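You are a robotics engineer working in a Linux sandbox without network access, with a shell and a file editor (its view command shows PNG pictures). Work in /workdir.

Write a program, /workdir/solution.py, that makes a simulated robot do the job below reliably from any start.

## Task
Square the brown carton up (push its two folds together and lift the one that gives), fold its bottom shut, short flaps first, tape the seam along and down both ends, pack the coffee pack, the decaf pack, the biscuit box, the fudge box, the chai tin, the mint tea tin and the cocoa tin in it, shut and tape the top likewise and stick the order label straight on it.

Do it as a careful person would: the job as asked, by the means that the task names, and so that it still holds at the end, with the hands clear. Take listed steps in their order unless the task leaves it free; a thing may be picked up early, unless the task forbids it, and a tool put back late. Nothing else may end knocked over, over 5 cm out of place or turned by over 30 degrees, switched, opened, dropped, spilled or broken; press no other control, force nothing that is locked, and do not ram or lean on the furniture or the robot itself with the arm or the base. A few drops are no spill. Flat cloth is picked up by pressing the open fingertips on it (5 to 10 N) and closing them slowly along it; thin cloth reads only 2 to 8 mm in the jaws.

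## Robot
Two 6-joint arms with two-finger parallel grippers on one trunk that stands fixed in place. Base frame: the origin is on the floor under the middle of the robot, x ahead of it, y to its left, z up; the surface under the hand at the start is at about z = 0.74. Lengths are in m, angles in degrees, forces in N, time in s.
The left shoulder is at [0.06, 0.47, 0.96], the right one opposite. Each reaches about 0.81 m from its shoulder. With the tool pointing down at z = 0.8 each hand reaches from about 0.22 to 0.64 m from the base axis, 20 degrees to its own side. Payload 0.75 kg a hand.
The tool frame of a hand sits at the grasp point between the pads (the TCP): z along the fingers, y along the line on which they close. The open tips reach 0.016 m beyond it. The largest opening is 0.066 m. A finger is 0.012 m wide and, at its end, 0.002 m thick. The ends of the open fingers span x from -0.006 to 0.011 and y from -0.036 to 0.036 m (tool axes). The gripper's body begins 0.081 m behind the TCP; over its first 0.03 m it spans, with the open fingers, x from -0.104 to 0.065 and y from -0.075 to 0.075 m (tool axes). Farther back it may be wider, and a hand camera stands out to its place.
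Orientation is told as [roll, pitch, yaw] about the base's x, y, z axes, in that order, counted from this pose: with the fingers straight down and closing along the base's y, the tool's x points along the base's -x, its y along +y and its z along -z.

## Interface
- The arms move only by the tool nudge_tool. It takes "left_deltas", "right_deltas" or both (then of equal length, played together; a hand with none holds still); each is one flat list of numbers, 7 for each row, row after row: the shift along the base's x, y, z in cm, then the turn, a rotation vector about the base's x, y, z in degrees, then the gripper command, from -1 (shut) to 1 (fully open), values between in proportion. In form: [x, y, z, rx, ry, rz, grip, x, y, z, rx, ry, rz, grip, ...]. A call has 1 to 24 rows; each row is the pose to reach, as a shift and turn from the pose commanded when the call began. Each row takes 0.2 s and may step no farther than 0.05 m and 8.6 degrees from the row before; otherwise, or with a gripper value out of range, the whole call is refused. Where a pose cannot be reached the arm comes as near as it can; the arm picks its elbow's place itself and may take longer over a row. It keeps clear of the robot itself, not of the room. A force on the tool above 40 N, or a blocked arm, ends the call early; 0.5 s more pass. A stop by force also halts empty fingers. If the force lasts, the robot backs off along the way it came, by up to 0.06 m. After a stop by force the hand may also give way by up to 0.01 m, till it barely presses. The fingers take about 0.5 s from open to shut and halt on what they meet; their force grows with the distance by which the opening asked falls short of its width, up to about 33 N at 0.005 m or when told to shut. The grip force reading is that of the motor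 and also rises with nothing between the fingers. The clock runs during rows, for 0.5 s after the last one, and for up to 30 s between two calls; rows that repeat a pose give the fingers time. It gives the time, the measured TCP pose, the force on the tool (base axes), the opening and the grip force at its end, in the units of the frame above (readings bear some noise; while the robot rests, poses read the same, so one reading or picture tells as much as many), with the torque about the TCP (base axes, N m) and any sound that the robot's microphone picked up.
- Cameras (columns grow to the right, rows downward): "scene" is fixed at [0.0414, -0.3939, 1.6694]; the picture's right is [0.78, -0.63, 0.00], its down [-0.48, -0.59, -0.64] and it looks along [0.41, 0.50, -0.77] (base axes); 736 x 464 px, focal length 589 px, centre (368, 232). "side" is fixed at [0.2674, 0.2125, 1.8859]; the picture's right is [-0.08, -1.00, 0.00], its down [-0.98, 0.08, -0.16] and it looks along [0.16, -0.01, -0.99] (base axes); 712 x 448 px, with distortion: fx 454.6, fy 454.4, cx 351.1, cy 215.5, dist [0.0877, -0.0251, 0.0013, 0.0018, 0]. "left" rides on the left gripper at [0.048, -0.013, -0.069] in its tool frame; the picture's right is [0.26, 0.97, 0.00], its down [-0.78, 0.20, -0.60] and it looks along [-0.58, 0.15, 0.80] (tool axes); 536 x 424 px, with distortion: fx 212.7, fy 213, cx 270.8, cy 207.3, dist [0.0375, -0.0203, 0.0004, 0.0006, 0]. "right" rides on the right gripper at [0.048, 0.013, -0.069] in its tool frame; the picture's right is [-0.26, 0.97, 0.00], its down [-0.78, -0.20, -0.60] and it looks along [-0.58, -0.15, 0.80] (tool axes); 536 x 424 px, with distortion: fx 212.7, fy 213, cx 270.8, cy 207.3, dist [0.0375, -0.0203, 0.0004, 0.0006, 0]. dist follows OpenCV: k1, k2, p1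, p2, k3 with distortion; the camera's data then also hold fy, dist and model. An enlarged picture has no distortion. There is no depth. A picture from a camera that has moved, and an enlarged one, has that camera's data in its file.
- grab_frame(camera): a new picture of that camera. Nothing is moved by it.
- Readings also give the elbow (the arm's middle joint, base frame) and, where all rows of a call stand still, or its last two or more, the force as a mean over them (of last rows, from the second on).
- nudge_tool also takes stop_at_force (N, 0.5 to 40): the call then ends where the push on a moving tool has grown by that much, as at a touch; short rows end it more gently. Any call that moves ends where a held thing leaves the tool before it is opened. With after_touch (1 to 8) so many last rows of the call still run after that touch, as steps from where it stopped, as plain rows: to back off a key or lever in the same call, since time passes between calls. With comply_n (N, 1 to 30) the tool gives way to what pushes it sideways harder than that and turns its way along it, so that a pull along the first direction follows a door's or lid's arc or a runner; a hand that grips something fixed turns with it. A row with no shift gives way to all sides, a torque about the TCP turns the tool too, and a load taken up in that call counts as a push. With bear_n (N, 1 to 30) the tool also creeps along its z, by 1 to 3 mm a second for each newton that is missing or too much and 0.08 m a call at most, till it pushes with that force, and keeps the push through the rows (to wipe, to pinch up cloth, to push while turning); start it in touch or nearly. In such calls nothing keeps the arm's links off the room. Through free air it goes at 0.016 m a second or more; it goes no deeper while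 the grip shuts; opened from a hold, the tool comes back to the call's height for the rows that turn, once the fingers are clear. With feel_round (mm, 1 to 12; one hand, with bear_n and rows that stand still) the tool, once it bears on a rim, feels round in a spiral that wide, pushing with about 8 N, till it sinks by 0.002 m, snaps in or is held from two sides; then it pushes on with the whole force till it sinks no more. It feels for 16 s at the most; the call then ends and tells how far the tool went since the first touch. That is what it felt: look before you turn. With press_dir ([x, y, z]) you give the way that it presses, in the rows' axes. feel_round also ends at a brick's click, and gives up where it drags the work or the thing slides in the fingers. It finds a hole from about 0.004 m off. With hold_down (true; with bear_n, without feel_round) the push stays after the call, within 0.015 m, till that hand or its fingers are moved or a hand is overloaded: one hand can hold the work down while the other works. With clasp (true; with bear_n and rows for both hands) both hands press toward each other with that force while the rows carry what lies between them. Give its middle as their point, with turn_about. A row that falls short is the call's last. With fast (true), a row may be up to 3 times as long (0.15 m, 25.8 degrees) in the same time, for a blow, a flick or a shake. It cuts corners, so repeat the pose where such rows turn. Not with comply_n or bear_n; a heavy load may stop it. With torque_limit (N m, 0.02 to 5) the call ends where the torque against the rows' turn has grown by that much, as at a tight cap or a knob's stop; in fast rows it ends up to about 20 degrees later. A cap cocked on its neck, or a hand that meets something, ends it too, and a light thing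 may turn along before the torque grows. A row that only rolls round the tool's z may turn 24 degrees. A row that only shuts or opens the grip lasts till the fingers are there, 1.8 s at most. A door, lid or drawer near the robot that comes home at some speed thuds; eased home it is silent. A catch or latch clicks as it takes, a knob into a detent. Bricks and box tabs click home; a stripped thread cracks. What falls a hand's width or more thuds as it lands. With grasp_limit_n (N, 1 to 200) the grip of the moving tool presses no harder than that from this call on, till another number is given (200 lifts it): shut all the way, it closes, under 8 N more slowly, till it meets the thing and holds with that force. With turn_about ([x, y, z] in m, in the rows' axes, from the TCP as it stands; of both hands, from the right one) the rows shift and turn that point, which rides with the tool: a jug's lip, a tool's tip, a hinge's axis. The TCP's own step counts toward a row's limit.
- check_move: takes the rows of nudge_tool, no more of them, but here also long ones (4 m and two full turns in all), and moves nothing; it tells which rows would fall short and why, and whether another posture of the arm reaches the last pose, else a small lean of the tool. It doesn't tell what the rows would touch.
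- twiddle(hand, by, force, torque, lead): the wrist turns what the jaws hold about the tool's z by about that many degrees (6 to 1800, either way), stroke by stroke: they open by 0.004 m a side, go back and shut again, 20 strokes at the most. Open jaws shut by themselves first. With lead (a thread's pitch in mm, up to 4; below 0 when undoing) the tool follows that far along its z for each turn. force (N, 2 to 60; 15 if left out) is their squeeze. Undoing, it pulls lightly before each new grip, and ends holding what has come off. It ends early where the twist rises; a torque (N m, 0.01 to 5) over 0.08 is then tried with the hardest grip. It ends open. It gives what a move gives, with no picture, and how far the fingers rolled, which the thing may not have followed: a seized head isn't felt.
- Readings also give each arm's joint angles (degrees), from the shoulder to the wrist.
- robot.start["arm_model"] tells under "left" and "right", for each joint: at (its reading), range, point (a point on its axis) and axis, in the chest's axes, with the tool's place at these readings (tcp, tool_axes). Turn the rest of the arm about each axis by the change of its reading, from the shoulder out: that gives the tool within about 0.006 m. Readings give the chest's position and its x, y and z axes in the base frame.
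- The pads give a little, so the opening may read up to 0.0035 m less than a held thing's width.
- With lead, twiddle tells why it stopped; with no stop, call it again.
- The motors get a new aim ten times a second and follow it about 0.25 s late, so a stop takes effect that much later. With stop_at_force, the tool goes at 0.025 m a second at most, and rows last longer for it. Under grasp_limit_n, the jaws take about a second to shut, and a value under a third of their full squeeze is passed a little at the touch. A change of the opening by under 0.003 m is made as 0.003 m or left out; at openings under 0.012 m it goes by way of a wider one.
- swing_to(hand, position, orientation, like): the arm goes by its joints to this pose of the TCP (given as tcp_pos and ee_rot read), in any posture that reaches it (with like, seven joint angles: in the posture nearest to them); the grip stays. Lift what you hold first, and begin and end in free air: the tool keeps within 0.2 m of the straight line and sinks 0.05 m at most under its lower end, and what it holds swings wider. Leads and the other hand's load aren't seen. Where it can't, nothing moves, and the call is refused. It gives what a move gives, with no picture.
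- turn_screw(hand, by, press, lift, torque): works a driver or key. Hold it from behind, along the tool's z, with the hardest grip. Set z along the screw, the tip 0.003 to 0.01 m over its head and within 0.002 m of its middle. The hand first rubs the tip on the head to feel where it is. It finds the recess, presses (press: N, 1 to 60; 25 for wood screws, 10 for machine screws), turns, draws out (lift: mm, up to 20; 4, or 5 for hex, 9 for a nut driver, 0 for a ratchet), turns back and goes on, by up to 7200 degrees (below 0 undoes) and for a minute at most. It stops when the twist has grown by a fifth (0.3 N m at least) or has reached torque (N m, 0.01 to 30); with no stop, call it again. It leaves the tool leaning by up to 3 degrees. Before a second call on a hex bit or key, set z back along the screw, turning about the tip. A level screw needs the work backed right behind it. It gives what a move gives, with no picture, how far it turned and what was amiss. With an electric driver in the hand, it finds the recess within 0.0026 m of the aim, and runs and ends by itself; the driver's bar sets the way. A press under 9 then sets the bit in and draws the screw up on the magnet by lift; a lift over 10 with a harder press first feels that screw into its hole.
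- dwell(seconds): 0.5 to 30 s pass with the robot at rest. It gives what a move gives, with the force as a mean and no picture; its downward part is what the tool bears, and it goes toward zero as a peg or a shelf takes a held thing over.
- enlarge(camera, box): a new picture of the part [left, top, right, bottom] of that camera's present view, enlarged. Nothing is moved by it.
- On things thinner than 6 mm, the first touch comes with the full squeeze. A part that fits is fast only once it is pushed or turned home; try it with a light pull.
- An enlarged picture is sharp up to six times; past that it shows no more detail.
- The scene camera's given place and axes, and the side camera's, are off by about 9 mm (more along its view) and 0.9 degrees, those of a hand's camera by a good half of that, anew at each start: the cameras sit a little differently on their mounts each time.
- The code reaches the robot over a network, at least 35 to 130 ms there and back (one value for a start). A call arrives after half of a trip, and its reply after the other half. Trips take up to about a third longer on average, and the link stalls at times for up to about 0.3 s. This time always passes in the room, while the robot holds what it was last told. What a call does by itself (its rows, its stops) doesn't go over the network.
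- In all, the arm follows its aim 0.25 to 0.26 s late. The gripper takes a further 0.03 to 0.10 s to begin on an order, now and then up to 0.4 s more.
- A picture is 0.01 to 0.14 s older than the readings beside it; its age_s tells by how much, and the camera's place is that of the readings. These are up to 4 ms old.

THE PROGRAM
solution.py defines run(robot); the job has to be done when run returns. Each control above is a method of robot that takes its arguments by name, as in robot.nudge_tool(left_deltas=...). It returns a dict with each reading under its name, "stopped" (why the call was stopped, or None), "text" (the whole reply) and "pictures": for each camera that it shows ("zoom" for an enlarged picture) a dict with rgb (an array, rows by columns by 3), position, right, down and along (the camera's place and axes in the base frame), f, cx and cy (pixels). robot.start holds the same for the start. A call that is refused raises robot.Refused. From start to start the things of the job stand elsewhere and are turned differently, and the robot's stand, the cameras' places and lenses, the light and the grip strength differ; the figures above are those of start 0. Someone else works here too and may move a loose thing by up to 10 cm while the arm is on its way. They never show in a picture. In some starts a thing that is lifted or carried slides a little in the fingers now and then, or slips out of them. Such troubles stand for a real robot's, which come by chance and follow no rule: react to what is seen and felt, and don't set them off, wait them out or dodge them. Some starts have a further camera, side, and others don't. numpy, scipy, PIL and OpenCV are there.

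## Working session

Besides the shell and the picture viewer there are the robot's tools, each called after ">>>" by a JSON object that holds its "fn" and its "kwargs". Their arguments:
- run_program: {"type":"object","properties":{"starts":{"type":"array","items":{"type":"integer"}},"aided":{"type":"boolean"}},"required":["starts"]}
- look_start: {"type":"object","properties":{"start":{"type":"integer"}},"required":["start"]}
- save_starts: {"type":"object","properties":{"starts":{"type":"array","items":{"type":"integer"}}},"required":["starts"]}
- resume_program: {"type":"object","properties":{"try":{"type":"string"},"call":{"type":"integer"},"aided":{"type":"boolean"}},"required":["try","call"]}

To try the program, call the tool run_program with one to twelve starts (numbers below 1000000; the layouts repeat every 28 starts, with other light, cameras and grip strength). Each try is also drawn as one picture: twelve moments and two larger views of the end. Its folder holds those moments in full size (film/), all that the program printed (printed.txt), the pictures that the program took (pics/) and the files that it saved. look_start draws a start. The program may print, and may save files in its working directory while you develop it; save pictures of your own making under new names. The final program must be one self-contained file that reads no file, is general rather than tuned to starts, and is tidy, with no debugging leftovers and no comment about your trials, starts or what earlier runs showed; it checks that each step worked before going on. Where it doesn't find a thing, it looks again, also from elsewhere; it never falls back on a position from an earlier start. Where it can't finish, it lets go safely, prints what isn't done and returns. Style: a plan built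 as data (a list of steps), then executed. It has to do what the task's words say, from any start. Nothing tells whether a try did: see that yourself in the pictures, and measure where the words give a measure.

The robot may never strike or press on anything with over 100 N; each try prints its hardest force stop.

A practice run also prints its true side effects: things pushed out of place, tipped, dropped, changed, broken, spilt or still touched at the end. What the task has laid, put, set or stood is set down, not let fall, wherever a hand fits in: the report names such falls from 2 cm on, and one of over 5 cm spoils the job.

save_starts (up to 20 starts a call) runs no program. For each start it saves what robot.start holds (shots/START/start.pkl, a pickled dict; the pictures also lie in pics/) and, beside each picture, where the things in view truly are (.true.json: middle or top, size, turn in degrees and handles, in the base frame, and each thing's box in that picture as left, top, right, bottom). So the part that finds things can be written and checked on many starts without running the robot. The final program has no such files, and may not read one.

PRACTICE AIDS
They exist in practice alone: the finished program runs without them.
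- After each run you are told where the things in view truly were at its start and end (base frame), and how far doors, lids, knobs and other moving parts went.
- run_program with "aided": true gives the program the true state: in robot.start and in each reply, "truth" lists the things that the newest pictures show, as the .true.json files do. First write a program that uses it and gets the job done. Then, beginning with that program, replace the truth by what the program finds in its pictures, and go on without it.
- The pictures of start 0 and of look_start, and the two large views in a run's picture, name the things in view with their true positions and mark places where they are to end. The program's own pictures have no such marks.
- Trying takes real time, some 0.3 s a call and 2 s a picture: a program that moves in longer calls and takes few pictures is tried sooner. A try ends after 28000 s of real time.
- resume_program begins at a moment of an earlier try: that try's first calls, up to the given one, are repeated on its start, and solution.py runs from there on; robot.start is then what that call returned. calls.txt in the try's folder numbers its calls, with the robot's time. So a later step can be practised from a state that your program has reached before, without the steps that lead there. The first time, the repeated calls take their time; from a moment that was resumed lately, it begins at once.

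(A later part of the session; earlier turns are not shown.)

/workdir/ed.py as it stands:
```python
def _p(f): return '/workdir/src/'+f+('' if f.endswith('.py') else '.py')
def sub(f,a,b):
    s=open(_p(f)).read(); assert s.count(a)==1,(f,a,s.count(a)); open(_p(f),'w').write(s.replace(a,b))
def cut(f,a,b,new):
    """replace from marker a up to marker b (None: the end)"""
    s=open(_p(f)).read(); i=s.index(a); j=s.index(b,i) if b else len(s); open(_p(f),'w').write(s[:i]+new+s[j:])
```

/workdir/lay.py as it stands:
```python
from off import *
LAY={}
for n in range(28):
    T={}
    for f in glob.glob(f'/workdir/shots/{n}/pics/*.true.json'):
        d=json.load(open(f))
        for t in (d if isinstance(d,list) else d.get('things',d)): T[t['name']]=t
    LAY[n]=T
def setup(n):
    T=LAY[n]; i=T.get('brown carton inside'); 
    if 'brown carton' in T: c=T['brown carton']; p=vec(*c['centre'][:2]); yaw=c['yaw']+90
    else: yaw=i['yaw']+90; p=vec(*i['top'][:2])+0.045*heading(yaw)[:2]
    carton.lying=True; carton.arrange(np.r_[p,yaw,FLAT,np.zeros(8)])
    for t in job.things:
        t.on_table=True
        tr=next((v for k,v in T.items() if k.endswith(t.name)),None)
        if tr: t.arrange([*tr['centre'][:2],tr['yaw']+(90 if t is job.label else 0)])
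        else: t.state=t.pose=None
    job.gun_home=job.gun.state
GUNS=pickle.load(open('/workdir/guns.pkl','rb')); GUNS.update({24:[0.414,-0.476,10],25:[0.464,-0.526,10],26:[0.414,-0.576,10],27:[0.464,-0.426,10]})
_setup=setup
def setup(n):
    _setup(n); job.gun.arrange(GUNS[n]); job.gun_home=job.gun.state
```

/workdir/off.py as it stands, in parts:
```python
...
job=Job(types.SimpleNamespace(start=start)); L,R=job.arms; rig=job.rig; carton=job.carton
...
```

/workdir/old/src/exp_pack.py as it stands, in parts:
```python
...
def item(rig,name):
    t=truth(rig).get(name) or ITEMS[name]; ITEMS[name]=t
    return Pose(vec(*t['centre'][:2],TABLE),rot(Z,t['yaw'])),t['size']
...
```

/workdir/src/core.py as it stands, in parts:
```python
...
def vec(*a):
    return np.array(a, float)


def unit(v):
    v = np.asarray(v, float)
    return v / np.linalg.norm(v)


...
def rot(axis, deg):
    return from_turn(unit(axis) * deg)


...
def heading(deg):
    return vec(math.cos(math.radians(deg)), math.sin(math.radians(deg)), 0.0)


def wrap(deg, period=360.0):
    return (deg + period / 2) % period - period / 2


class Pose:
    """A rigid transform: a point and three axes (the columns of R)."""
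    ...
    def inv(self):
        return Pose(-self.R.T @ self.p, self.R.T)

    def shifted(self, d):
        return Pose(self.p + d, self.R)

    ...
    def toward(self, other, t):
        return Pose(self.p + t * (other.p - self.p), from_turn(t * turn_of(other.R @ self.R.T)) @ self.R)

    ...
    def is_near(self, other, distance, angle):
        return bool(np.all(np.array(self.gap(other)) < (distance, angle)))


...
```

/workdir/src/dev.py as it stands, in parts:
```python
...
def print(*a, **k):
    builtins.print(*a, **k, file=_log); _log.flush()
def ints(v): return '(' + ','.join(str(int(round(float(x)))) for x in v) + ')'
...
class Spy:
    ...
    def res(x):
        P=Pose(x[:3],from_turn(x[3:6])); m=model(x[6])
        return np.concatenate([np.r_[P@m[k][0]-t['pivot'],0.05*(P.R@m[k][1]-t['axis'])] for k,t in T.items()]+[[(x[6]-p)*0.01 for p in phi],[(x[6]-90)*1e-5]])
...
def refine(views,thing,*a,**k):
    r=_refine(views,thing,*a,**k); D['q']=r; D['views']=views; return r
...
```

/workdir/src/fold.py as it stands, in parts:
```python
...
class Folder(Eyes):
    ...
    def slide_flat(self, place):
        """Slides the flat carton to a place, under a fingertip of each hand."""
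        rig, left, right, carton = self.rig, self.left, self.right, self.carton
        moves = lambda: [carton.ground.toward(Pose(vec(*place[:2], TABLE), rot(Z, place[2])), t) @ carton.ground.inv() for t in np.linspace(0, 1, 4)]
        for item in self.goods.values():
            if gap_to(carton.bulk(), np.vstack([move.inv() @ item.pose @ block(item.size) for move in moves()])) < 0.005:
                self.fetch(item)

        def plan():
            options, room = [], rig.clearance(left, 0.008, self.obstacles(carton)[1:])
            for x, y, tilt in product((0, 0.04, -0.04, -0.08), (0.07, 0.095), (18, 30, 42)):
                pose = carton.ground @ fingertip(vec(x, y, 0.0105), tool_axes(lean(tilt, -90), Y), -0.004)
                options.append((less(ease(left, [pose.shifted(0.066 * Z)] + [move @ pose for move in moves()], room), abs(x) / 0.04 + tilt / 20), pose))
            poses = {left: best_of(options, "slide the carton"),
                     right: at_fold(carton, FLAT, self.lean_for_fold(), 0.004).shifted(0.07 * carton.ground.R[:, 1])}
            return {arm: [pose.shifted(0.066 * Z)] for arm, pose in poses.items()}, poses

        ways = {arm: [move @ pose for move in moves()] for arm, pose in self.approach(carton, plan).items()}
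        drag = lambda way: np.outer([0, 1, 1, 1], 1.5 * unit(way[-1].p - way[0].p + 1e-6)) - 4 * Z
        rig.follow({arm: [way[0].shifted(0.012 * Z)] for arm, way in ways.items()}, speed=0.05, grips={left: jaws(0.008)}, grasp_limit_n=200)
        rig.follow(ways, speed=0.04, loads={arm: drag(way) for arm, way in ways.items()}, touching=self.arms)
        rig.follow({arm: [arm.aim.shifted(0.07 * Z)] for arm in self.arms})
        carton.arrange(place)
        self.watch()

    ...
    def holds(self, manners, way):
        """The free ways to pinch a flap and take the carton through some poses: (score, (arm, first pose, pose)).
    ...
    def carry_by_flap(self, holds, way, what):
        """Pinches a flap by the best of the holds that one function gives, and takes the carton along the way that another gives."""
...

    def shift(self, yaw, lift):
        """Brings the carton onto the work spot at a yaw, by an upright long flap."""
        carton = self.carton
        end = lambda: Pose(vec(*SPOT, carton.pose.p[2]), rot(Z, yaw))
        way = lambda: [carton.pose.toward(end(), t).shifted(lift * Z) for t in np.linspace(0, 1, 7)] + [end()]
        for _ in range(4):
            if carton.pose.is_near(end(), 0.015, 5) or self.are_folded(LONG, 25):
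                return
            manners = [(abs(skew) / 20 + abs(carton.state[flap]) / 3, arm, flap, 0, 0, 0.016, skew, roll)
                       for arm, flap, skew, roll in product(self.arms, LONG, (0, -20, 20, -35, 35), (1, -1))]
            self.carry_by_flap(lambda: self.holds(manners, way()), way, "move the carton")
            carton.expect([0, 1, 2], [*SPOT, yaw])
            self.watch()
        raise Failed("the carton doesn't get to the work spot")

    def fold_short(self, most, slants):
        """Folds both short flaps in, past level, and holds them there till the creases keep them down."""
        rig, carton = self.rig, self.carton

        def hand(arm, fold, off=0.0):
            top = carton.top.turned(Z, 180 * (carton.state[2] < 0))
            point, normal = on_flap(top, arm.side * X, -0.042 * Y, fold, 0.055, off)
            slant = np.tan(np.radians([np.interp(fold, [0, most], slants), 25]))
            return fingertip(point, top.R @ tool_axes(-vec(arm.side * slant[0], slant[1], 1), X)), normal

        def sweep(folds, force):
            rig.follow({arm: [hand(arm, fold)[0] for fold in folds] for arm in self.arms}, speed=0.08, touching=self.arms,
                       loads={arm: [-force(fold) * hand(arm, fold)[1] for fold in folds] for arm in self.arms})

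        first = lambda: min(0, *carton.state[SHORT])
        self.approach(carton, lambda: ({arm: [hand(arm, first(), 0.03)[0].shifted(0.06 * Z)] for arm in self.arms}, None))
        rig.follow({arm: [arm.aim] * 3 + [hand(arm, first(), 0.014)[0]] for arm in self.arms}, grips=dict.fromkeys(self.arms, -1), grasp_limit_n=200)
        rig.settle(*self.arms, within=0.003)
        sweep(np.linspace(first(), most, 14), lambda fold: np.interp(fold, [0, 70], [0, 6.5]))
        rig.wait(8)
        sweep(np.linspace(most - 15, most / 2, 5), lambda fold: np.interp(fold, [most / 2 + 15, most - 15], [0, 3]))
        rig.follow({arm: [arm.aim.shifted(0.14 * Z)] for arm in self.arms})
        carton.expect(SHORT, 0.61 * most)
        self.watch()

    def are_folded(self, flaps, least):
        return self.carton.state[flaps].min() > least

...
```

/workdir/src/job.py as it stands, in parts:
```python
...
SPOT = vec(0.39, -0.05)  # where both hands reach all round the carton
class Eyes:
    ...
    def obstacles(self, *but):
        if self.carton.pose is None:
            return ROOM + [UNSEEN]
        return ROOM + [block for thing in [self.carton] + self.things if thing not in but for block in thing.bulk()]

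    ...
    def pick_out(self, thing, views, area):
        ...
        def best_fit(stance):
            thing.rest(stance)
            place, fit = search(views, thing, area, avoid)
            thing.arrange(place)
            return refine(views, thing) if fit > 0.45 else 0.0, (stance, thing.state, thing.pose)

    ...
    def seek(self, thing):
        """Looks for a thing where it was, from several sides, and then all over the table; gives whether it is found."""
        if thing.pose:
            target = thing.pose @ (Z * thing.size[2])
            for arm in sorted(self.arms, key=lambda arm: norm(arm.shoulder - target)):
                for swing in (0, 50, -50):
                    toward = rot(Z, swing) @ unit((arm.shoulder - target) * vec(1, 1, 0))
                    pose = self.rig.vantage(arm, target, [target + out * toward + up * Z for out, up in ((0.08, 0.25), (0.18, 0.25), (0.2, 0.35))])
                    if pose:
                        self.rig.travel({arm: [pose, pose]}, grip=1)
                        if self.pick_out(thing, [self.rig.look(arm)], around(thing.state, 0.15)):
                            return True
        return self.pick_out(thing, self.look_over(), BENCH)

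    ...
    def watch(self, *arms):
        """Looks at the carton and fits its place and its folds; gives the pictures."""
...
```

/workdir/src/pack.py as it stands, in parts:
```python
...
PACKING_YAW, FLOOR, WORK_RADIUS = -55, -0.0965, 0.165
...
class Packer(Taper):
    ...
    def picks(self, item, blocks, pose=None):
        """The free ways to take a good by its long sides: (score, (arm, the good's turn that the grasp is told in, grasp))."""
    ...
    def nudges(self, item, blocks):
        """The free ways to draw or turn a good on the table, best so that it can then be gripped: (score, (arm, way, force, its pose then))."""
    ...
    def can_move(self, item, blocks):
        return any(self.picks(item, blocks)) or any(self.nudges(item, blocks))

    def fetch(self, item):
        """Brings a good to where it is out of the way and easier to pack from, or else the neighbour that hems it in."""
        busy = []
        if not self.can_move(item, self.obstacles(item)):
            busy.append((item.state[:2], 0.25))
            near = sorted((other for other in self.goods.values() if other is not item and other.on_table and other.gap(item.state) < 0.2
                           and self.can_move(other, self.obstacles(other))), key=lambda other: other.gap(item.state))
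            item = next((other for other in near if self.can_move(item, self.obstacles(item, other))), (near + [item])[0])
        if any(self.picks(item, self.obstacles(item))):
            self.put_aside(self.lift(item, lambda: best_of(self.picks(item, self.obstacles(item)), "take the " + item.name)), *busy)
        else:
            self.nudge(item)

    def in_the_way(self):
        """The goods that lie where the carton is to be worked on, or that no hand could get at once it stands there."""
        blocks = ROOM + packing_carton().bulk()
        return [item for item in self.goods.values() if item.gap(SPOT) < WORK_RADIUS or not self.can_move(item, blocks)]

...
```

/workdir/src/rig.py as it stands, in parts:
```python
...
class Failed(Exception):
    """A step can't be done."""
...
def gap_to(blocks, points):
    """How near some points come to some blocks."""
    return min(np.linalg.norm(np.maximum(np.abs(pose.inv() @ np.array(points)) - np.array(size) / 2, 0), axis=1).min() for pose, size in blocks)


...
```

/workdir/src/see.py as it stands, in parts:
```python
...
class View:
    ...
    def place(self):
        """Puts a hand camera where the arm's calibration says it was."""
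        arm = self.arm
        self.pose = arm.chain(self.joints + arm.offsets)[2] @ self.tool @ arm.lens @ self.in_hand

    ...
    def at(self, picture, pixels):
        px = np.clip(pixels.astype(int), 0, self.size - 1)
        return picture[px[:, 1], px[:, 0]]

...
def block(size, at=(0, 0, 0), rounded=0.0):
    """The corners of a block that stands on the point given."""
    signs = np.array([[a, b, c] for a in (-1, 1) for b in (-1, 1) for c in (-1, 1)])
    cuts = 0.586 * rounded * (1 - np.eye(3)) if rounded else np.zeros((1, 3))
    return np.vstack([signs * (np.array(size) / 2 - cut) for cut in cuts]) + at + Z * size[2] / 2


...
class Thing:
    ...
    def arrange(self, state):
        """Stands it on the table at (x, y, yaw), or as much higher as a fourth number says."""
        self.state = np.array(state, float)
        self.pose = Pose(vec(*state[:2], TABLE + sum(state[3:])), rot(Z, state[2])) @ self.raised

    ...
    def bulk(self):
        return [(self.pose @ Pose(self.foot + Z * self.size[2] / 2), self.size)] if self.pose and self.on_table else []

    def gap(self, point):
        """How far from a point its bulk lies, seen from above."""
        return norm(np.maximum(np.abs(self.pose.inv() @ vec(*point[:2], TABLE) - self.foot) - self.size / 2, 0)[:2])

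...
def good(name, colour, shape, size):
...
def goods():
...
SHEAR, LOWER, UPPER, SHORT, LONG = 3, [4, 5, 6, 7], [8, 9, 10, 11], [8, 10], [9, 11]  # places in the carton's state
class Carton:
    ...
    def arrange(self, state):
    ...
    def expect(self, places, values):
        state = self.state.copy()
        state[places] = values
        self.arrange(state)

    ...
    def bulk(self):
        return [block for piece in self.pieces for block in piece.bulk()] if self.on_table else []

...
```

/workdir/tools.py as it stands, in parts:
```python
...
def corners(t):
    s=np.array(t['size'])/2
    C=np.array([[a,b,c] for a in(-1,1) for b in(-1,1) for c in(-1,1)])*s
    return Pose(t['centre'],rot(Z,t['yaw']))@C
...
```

```bash
cd /workdir; cat > odd.sh <<'E'
#!/bin/bash
# odd.sh n : only the unusual lines of the last n runs
cd /workdir; for d in $(ls -dt runs/*/ | head -${1:-1} | sort); do echo "== $d $(grep -h 'ALL DONE\|NOT DONE' $d/log.txt | cut -c1-40) | turn $(grep -h 'turn t=' $d/log.txt | awk '$3=="angle"{printf "%s ", $4}')"; grep -v '^STEP [0-9.]* [a-z_]* .*t=\|watch t=\|confirm True\|pick_out True\|check t=\|set down\|lifted\|taped share [01]\.[0-19]\|inside True\|turn t=\|lowered.*aside(0,0,0)\|parted\|handy\|heard: snap$\|roller (\|sized q\|took label\|has label True\|labelled True\|ALL DONE\|^    \|spare place' $d/log.txt | cut -c1-150 | head -${2:-14}; grep -h parted $d/log.txt | grep -o '[a-z]* at([-0-9,]*) yaw [-0-9]* tilt [1-9][0-9]*' | sort -u | head -3; done
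E
chmod +x odd.sh; ./odd.sh 12 6; cat > /tmp/e.py <<'E'
from ed import *
sub('job','''            thing.arrange(place)
            return refine(views, thing) if fit > 0.45 else 0.0, (stance''','''            if thing.pose:
                place[2] = known[1][2] + wrap(place[2] - known[1][2], thing.period)
            thing.arrange(place)
            return refine(views, thing) if fit > 0.45 else 0.0, (stance''')
sub('job','''            if thing.pose:
                place[2] = known[1][2]''','''            if known[2]:
                place[2] = known[1][2]''')
cut('fold','    def shift(self','    def fold_short','''    def way_to(self, spot, yaw, lift):
        """The poses by which the standing carton comes to a place."""
        end = Pose(vec(*spot, self.carton.pose.p[2]), rot(Z, yaw))
        return [self.carton.pose.toward(end, t).shifted(lift * Z) for t in np.linspace(0, 1, 7)] + [end]

    def holds_to_shift(self, way):
        return self.holds([(abs(skew) / 20 + abs(self.carton.state[flap]) / 3, arm, flap, 0, 0, 0.016, skew, roll)
                           for arm, flap, skew, roll in product(self.arms, LONG, (0, -20, 20, -35, 35), (1, -1))], way)

    def shift(self, yaw, lift, spot=SPOT):
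        """Brings the carton onto a spot at a yaw, by an upright long flap."""
        carton, way = self.carton, partial(self.way_to, spot, yaw, lift)
        for _ in range(4):
            if carton.pose.is_near(way()[-1], 0.015, 5) or self.are_folded(LONG, 25):
                return
            self.carry_by_flap(lambda: self.holds_to_shift(way()), way, "move the carton")
            carton.expect([0, 1, 2], [*spot, yaw])
            self.watch()
        raise Failed("the carton doesn't get to its spot")

''')
sub('pack','''    def fetch(self, item):
        """Brings a good to where it is out of the way and easier to pack from, or else the neighbour that hems it in."""
        busy = []
''','''    def draw_carton_from(self, item):
        """Draws the standing carton away from a good that it hems in, if that lets a hand get at the good."""
        carton, known, options = self.carton, self.carton.state, []
        away, blocks = unit(vec(*(known[:2] - item.state[:2]), 0)), self.obstacles(carton, item)[1:]
        for aside, length, turn in product((0, 35, -35, 70, -70), (0.04, 0.07, 0.1), (0, 25, -25)):
            carton.arrange(known + np.r_[length * (rot(Z, aside) @ away)[:2], turn, np.zeros(9)])
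            outline = np.linspace(carton.corners[:4], np.roll(carton.corners[:4], 1, 1), 5).reshape(-1, 3)
            if gap_to(blocks + item.bulk(), outline) > 0.015:
                scores = [score for score, _ in self.picks(item, self.obstacles(item))]
                options.append((max(scores, default=-20) + min(len(scores), 12) / 2 + item.gap(carton.state) / 0.03 - length / 0.02 - abs(turn) / 25, carton.state))
        for _, state in sorted(options, key=lambda option: -option[0])[:8]:
            carton.arrange(state)
            frees = self.can_move(item, self.obstacles(item))
            carton.arrange(known)
            if frees and any(self.holds_to_shift(self.way_to(state[:2], state[2], 0.003))):
                return self.shift(state[2], 0.003, state[:2])
        carton.arrange(known)

    def fetch(self, item):
        """Brings a good to where it is out of the way and easier to pack from, or else the carton or the neighbour that hems it in."""
        busy, blocks = [], self.obstacles(item)
        if not (self.carton.lying or item.gap(self.carton.state) > 0.25 or any(self.picks(item, blocks))):
            if self.attempt > 1 or not any(self.nudges(item, blocks)):
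                self.draw_carton_from(item)
''')
sub('pack','''                self.fetch(item)
            raise Failed("there is no way to pack''','''                self.fetch(item)
                if item not in self.in_the_way():
                    self.shift(PACKING_YAW, 0.003)
            raise Failed("there is no way to pack''')
E
./py /tmp/e.py; cat > /tmp/a.py <<'E'
from lay import *
setup(130%28)
job.shift=lambda yaw,lift,spot: (res.append((ints(1000*spot),int(yaw))),carton.expect([0,1,2],[*spot,yaw]))
t=job.goods['fudge box']
for n in ('coffee pack','decaf pack','biscuit box'): job.goods[n].on_table=False
rng=np.random.default_rng(0); tot=0
for k in range(70):
    carton.lying=False; carton.arrange(np.r_[SPOT,-55,88,np.full(4,90),np.zeros(4)])
    if k==0: t.arrange([0.564,-0.01,-40])
    else:
        a=rng.uniform(-60,150); r=rng.uniform(0.13,0.23); t.arrange([*(SPOT+r*heading(a)[:2]),rng.uniform(-90,90)])
    if gap_to(job.obstacles(t)[1:],t.pose@block(t.size))<0.002 or np.all(np.abs(carton.pose.inv()@t.pose.p)[:2]<(0.13,0.1)) or t.state[0]<0.24: continue
    B=job.obstacles(t); tot+=1
    if any(job.picks(t,B)): continue
    nud=any(job.nudges(t,B)); res=[]; t0=time.time(); job.draw_carton_from(t)
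    print(ints(t.state*vec(1000,1000,1)),'nudge',nud,res,len(list(job.picks(t,job.obstacles(t)))),'%.1f s'%(time.time()-t0),flush=True)
print(tot)
E
timeout 500 ./py /tmp/a.py
```

```text
== runs/212_start112/ ALL DONE t=1048 real 1335 | turn 0 1 145 174 180 180 
   turn fudge box (634,139,55)
   turned t=525 (554,185,55)
   confirm False m0.77 (0,2,1) est (383,-47,793) y-66 sh88 U(72,38,79,0) | err(-6,0,1) -0.4 up(0,0,10) phi89 fT=38 lT=87 rT=85
   confirm False m0.79 (0,2,0) est (383,-47,793) y-66 sh89 U(73,38,77,0) | err(-6,0,1) -0.3 up(0,0,10) phi89 fT=38 lT=87 rT=85
   confirm False m0.78 (0,2,0) est (383,-47,793) y-66 sh88 U(74,38,76,0) | err(-6,-1,1) -0.3 up(0,0,10) phi89 fT=38 lT=87 rT=85
  >> t=958.9 heard: snap, rip
== runs/212_start116/ ALL DONE t=1182 real 1443 | turn 360 60 264 147 168 186 180 
== runs/212_start117/ ALL DONE t=1142 real 1396 | turn 360 144 202 167 187 180 
  >> t=510.7 stopped in row 6 (left hand): the held thing left the tool; the commanded pose is now the measured one
   FAILED t=510.7 | l p(343,534,876) e(0,0,0) r0.0 F(1,0,1) o21.1 | r p(322,-304,1068) e(0,0,0) r0.0 F(-1,-1,-2) o65.5
pack the biscuit box: stopped in row 6 (left hand): the held thing left the tool; the commanded pose is now the measured one
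   recovered t=528
  >> t=1036.8 heard: snap, rip, snap, rip
== runs/212_start125/ ALL DONE t=1078 real 1344 | turn 0 2 149 174 181 180 
   pick_out False q0.31 coff(4,5,-3)
   confirm False q0.31 coff(4,5,-3)
== runs/212_start126/ ALL DONE t=1042 real 1285 | turn 360 2 148 173 181 180 
== runs/212_start127/ ALL DONE t=1141 real 1407 | turn 360 3 174 183 180 
== runs/212_start128/ ALL DONE t=1035 real 1304 | turn 360 1 146 172 181 180 
   turn fudge box (630,263,69)
   turned t=540 (563,331,71)
== runs/212_start129/ ALL DONE t=1197 real 1464 | turn 360 1 146 171 180 180 
  >> t=667.2 stopped in row 5 (left hand): the held thing left the tool; the commanded pose is now the measured one
   FAILED t=667.2 | l p(310,347,836) e(0,0,0) r0.0 F(1,0,0) o25.7 | r p(388,-312,1076) e(0,0,0) r0.0 F(0,-1,0) o65.6
pack the chai tin: stopped in row 5 (left hand): the held thing left the tool; the commanded pose is now the measured one
   recovered t=682
== runs/212_start130/ NOT DONE pack the fudge box | turn 360 2 147 173 181 180 
   turn fudge box (572,7,-36)
   turned t=559 (564,-10,-40)
   turn fudge box (564,-10,-40)
   FAILED t=559.0 | l p(527,72,933) e(4,-2,-4) r1.8 F(1,-1,-4) o65.7 | r p(386,-313,1073) e(1,1,0) r0.5 F(-4,0,0) o65.9
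pack the fudge box: there is no way to reach the fudge box
   recovered t=571
== runs/212_start131/ ALL DONE t=1076 real 1346 | turn 360 1 146 175 181 180 
  >> t=477.6 the left forearm leant on something, up to 6 N
  >> t=478.9 the left forearm leant on something, up to 6 N
   lowered chai aside(6,4,0) t=595.9 | l p(429,-105,784) e(0,1,1) r0.3 F(-4,7,2) o20.0
== runs/212_start132/ ALL DONE t=1270 real 1530 | turn 360 1 146 171 180 180 
   turn decaf pack (716,347,-89)
   turned t=474 (693,399,-87)
   turn decaf pack (693,399,-87)
   pick_out False q0.69 deca(2,8,-1)
   confirm False q0.69 deca(2,8,-1)
   pick_out False q0.68 deca(2,8,-1)
== runs/212_start133/ ALL DONE t=1128 real 1413 | turn 360 1 159 176 181 180 
   turn decaf pack (681,214,67)
   turned t=483 (594,317,69)
(564,-10,-40) nudge False [('(322,-66)', -55)] 11 1.0 s
(589,-135,7) nudge False [('(353,9)', -55)] 14 1.6 s
(562,-41,-85) nudge False [('(350,-52)', -55)] 2 0.7 s
(554,-160,26) nudge False [('(357,-28)', -55)] 14 1.7 s
(571,-1,-32) nudge False [('(322,-68)', -55)] 17 1.3 s
(460,98,-20) nudge False [('(355,-70)', -55)] 12 2.3 s
(605,-87,-79) nudge False [('(351,-43)', -55)] 0 0.9 s
(603,-120,-24) nudge False [('(295,-19)', -80)] 1 1.0 s
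(257,65,46) nudge False [('(420,-76)', -55)] 44 3.1 s
(521,78,51) nudge True [('(361,-78)', -55)] 0 1.1 s
(571,43,38) nudge True [('(354,-68)', -55)] 0 0.9 s
(559,-13,84) nudge False [('(322,-65)', -55)] 12 1.3 s
(472,82,-46) nudge False [('(369,-84)', -55)] 23 1.8 s
(579,-48,10) nudge False [('(290,-51)', -80)] 1 1.2 s
(579,45,23) nudge True [('(354,-68)', -55)] 0 0.9 s
(557,104,50) nudge True [('(361,-77)', -55)] 0 0.9 s
(546,-37,65) nudge False [('(290,-58)', -80)] 22 1.4 s
(593,37,11) nudge True [('(353,-66)', -55)] 0 0.9 s
(575,-119,-55) nudge False [('(353,-36)', -55)] 0 0.7 s
47
```

```bash
cd /workdir; ls; cat build.sh; cat src/opts.py; wc -l src/*.py
```

```text
__pycache__
brief.sh
build.sh
cal
calib1.py
dry.py
ed.py
extra.py
guns.pkl
lay.pkl
lay.py
lg.sh
logs.sh
mont.py
odd.sh
off.py
old
opts_full.py
peek.py
pics
py
runs
shots
show.sh
solution.py
src
start0
states
t1.py
t10.py
t11.py
t12.py
t13.py
t14.py
t15.py
t16.py
t17.py
t18.py
t19.py
t2.py
t20.py
t21.py
t22.py
t23.py
t24.py
t25.py
t26.py
t27.py
t28.py
t3.py
t30.py
t31.py
t4.py
t5.py
t6.py
t7.py
t8.py
t9.py
tools.py
truecal.pkl
u1.py
u10.py
u11.py
u12.py
u13.py
u14.py
u15.py
u16.py
u17.py
u18.py
u2.py
u3.py
u4.py
u5.py
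u6.py
u7.py
u8.py
u9.py
uv.py
v
#!/bin/bash
# build.sh [final] : concatenates the sources into solution.py
cd /workdir; F="core see calib rig job fold tape pack label plan"; [ "$1" != final ] && F="$F dev opts"
for f in $F; do [ -f src/$f.py ] && { cat src/$f.py; echo; echo; }; done | sed -e :a -e '/^\n*$/{$d;N;ba' -e '}' > solution.py; python3 -m py_compile solution.py
STOP=None; MOST_FAILS=6; D["verbose"]=0
def _turn_line(self,r,*a,**k):
    job=D['job']
    if D.get('step')==(7,0) and k.get('touching') and len(k['touching'])==2:
        self.robot.grab_frame('scene'); T=dict(D['truth']); b=true_box(T)
        if not b or D.get('rolled') or max(a.aim.p[2] for a in self.arms)>0.94:
            views=[self.look(a) for a in self.arms]; T.update(merged(2)); b=true_box(T); D['truth']=T; keep(views,'turn')
        if b:
            z=job.carton.pose.R.T@b[0].R[:,2]
            print('   turn t=%.1f angle %.0f low %.0f'%(now(),math.degrees(math.atan2(z[0],-z[2]))%360,1000*(b[0].p[2]-TABLE)),*['%s%s'%(a.name[0],ints(1000*(b[0].inv()@(a.pose@vec(0.0025,0,0.016))))) for a in self.arms])
wrapm(Rig,'follow',_turn_line)
wrapm(Folder,'tilt_between',lambda j,r,v,l:print('   turn t=%.1f seen %d'%(now(),180+r)))
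wrapm(Labeller,'size_up_label',lambda j,r:print('   sized q%.2f'%D['q'],thing_line(j.label),'z%.0f'%(1000*(j.label.pose.p[2]-TABLE))))
wrapm(Labeller,'take_label',lambda j,r:st('took label','r'))
wrapm(Folder,'handy_place',lambda j,r:print('   handy',ints(j.carton.state[:3]*vec(1000,1000,1)),'->',ints(r[:3]*vec(1000,1000,1)),ints(j.spare_at_folds())))
wrapm(Taper,'drag_gun',lambda j,r:print('   dragged t=%.0f'%now(),ints(j.gun.state*vec(1000,1000,1)),thing_line(j.gun)),lambda j:print('   drag from',ints(j.gun.state*vec(1000,1000,1))))
def _inside(j,tag):
    T={}
    for c in ('left','right'): j.rig.robot.grab_frame(c); T.update(D['truth'])
    D['truth']=T; print('   '+tag,*['%s %s'%(n[:4],good_line(j,t)) for n,t in j.goods.items() if not t.on_table and good_line(j,t)])
wrapm(Packer,'make_way',lambda j,r,n:abs(SLOTS[n][1])<0.03 and _inside(j,'parted'))
wrapm(Packer,'lower',lambda j,r,a,n,ab,low:st('lowered %s aside%s'%(n[:4],ints(1000*j.carton.top.R.T@(r.p-low.p))),a.name[0]))
    85 src/calib.py
   254 src/core.py
   213 src/dev.py
   389 src/fold.py
   236 src/job.py
   103 src/label.py
    22 src/opts.py
   304 src/pack.py
    92 src/plan.py
   232 src/rig.py
   478 src/see.py
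   240 src/tape.py
  2648 total
```

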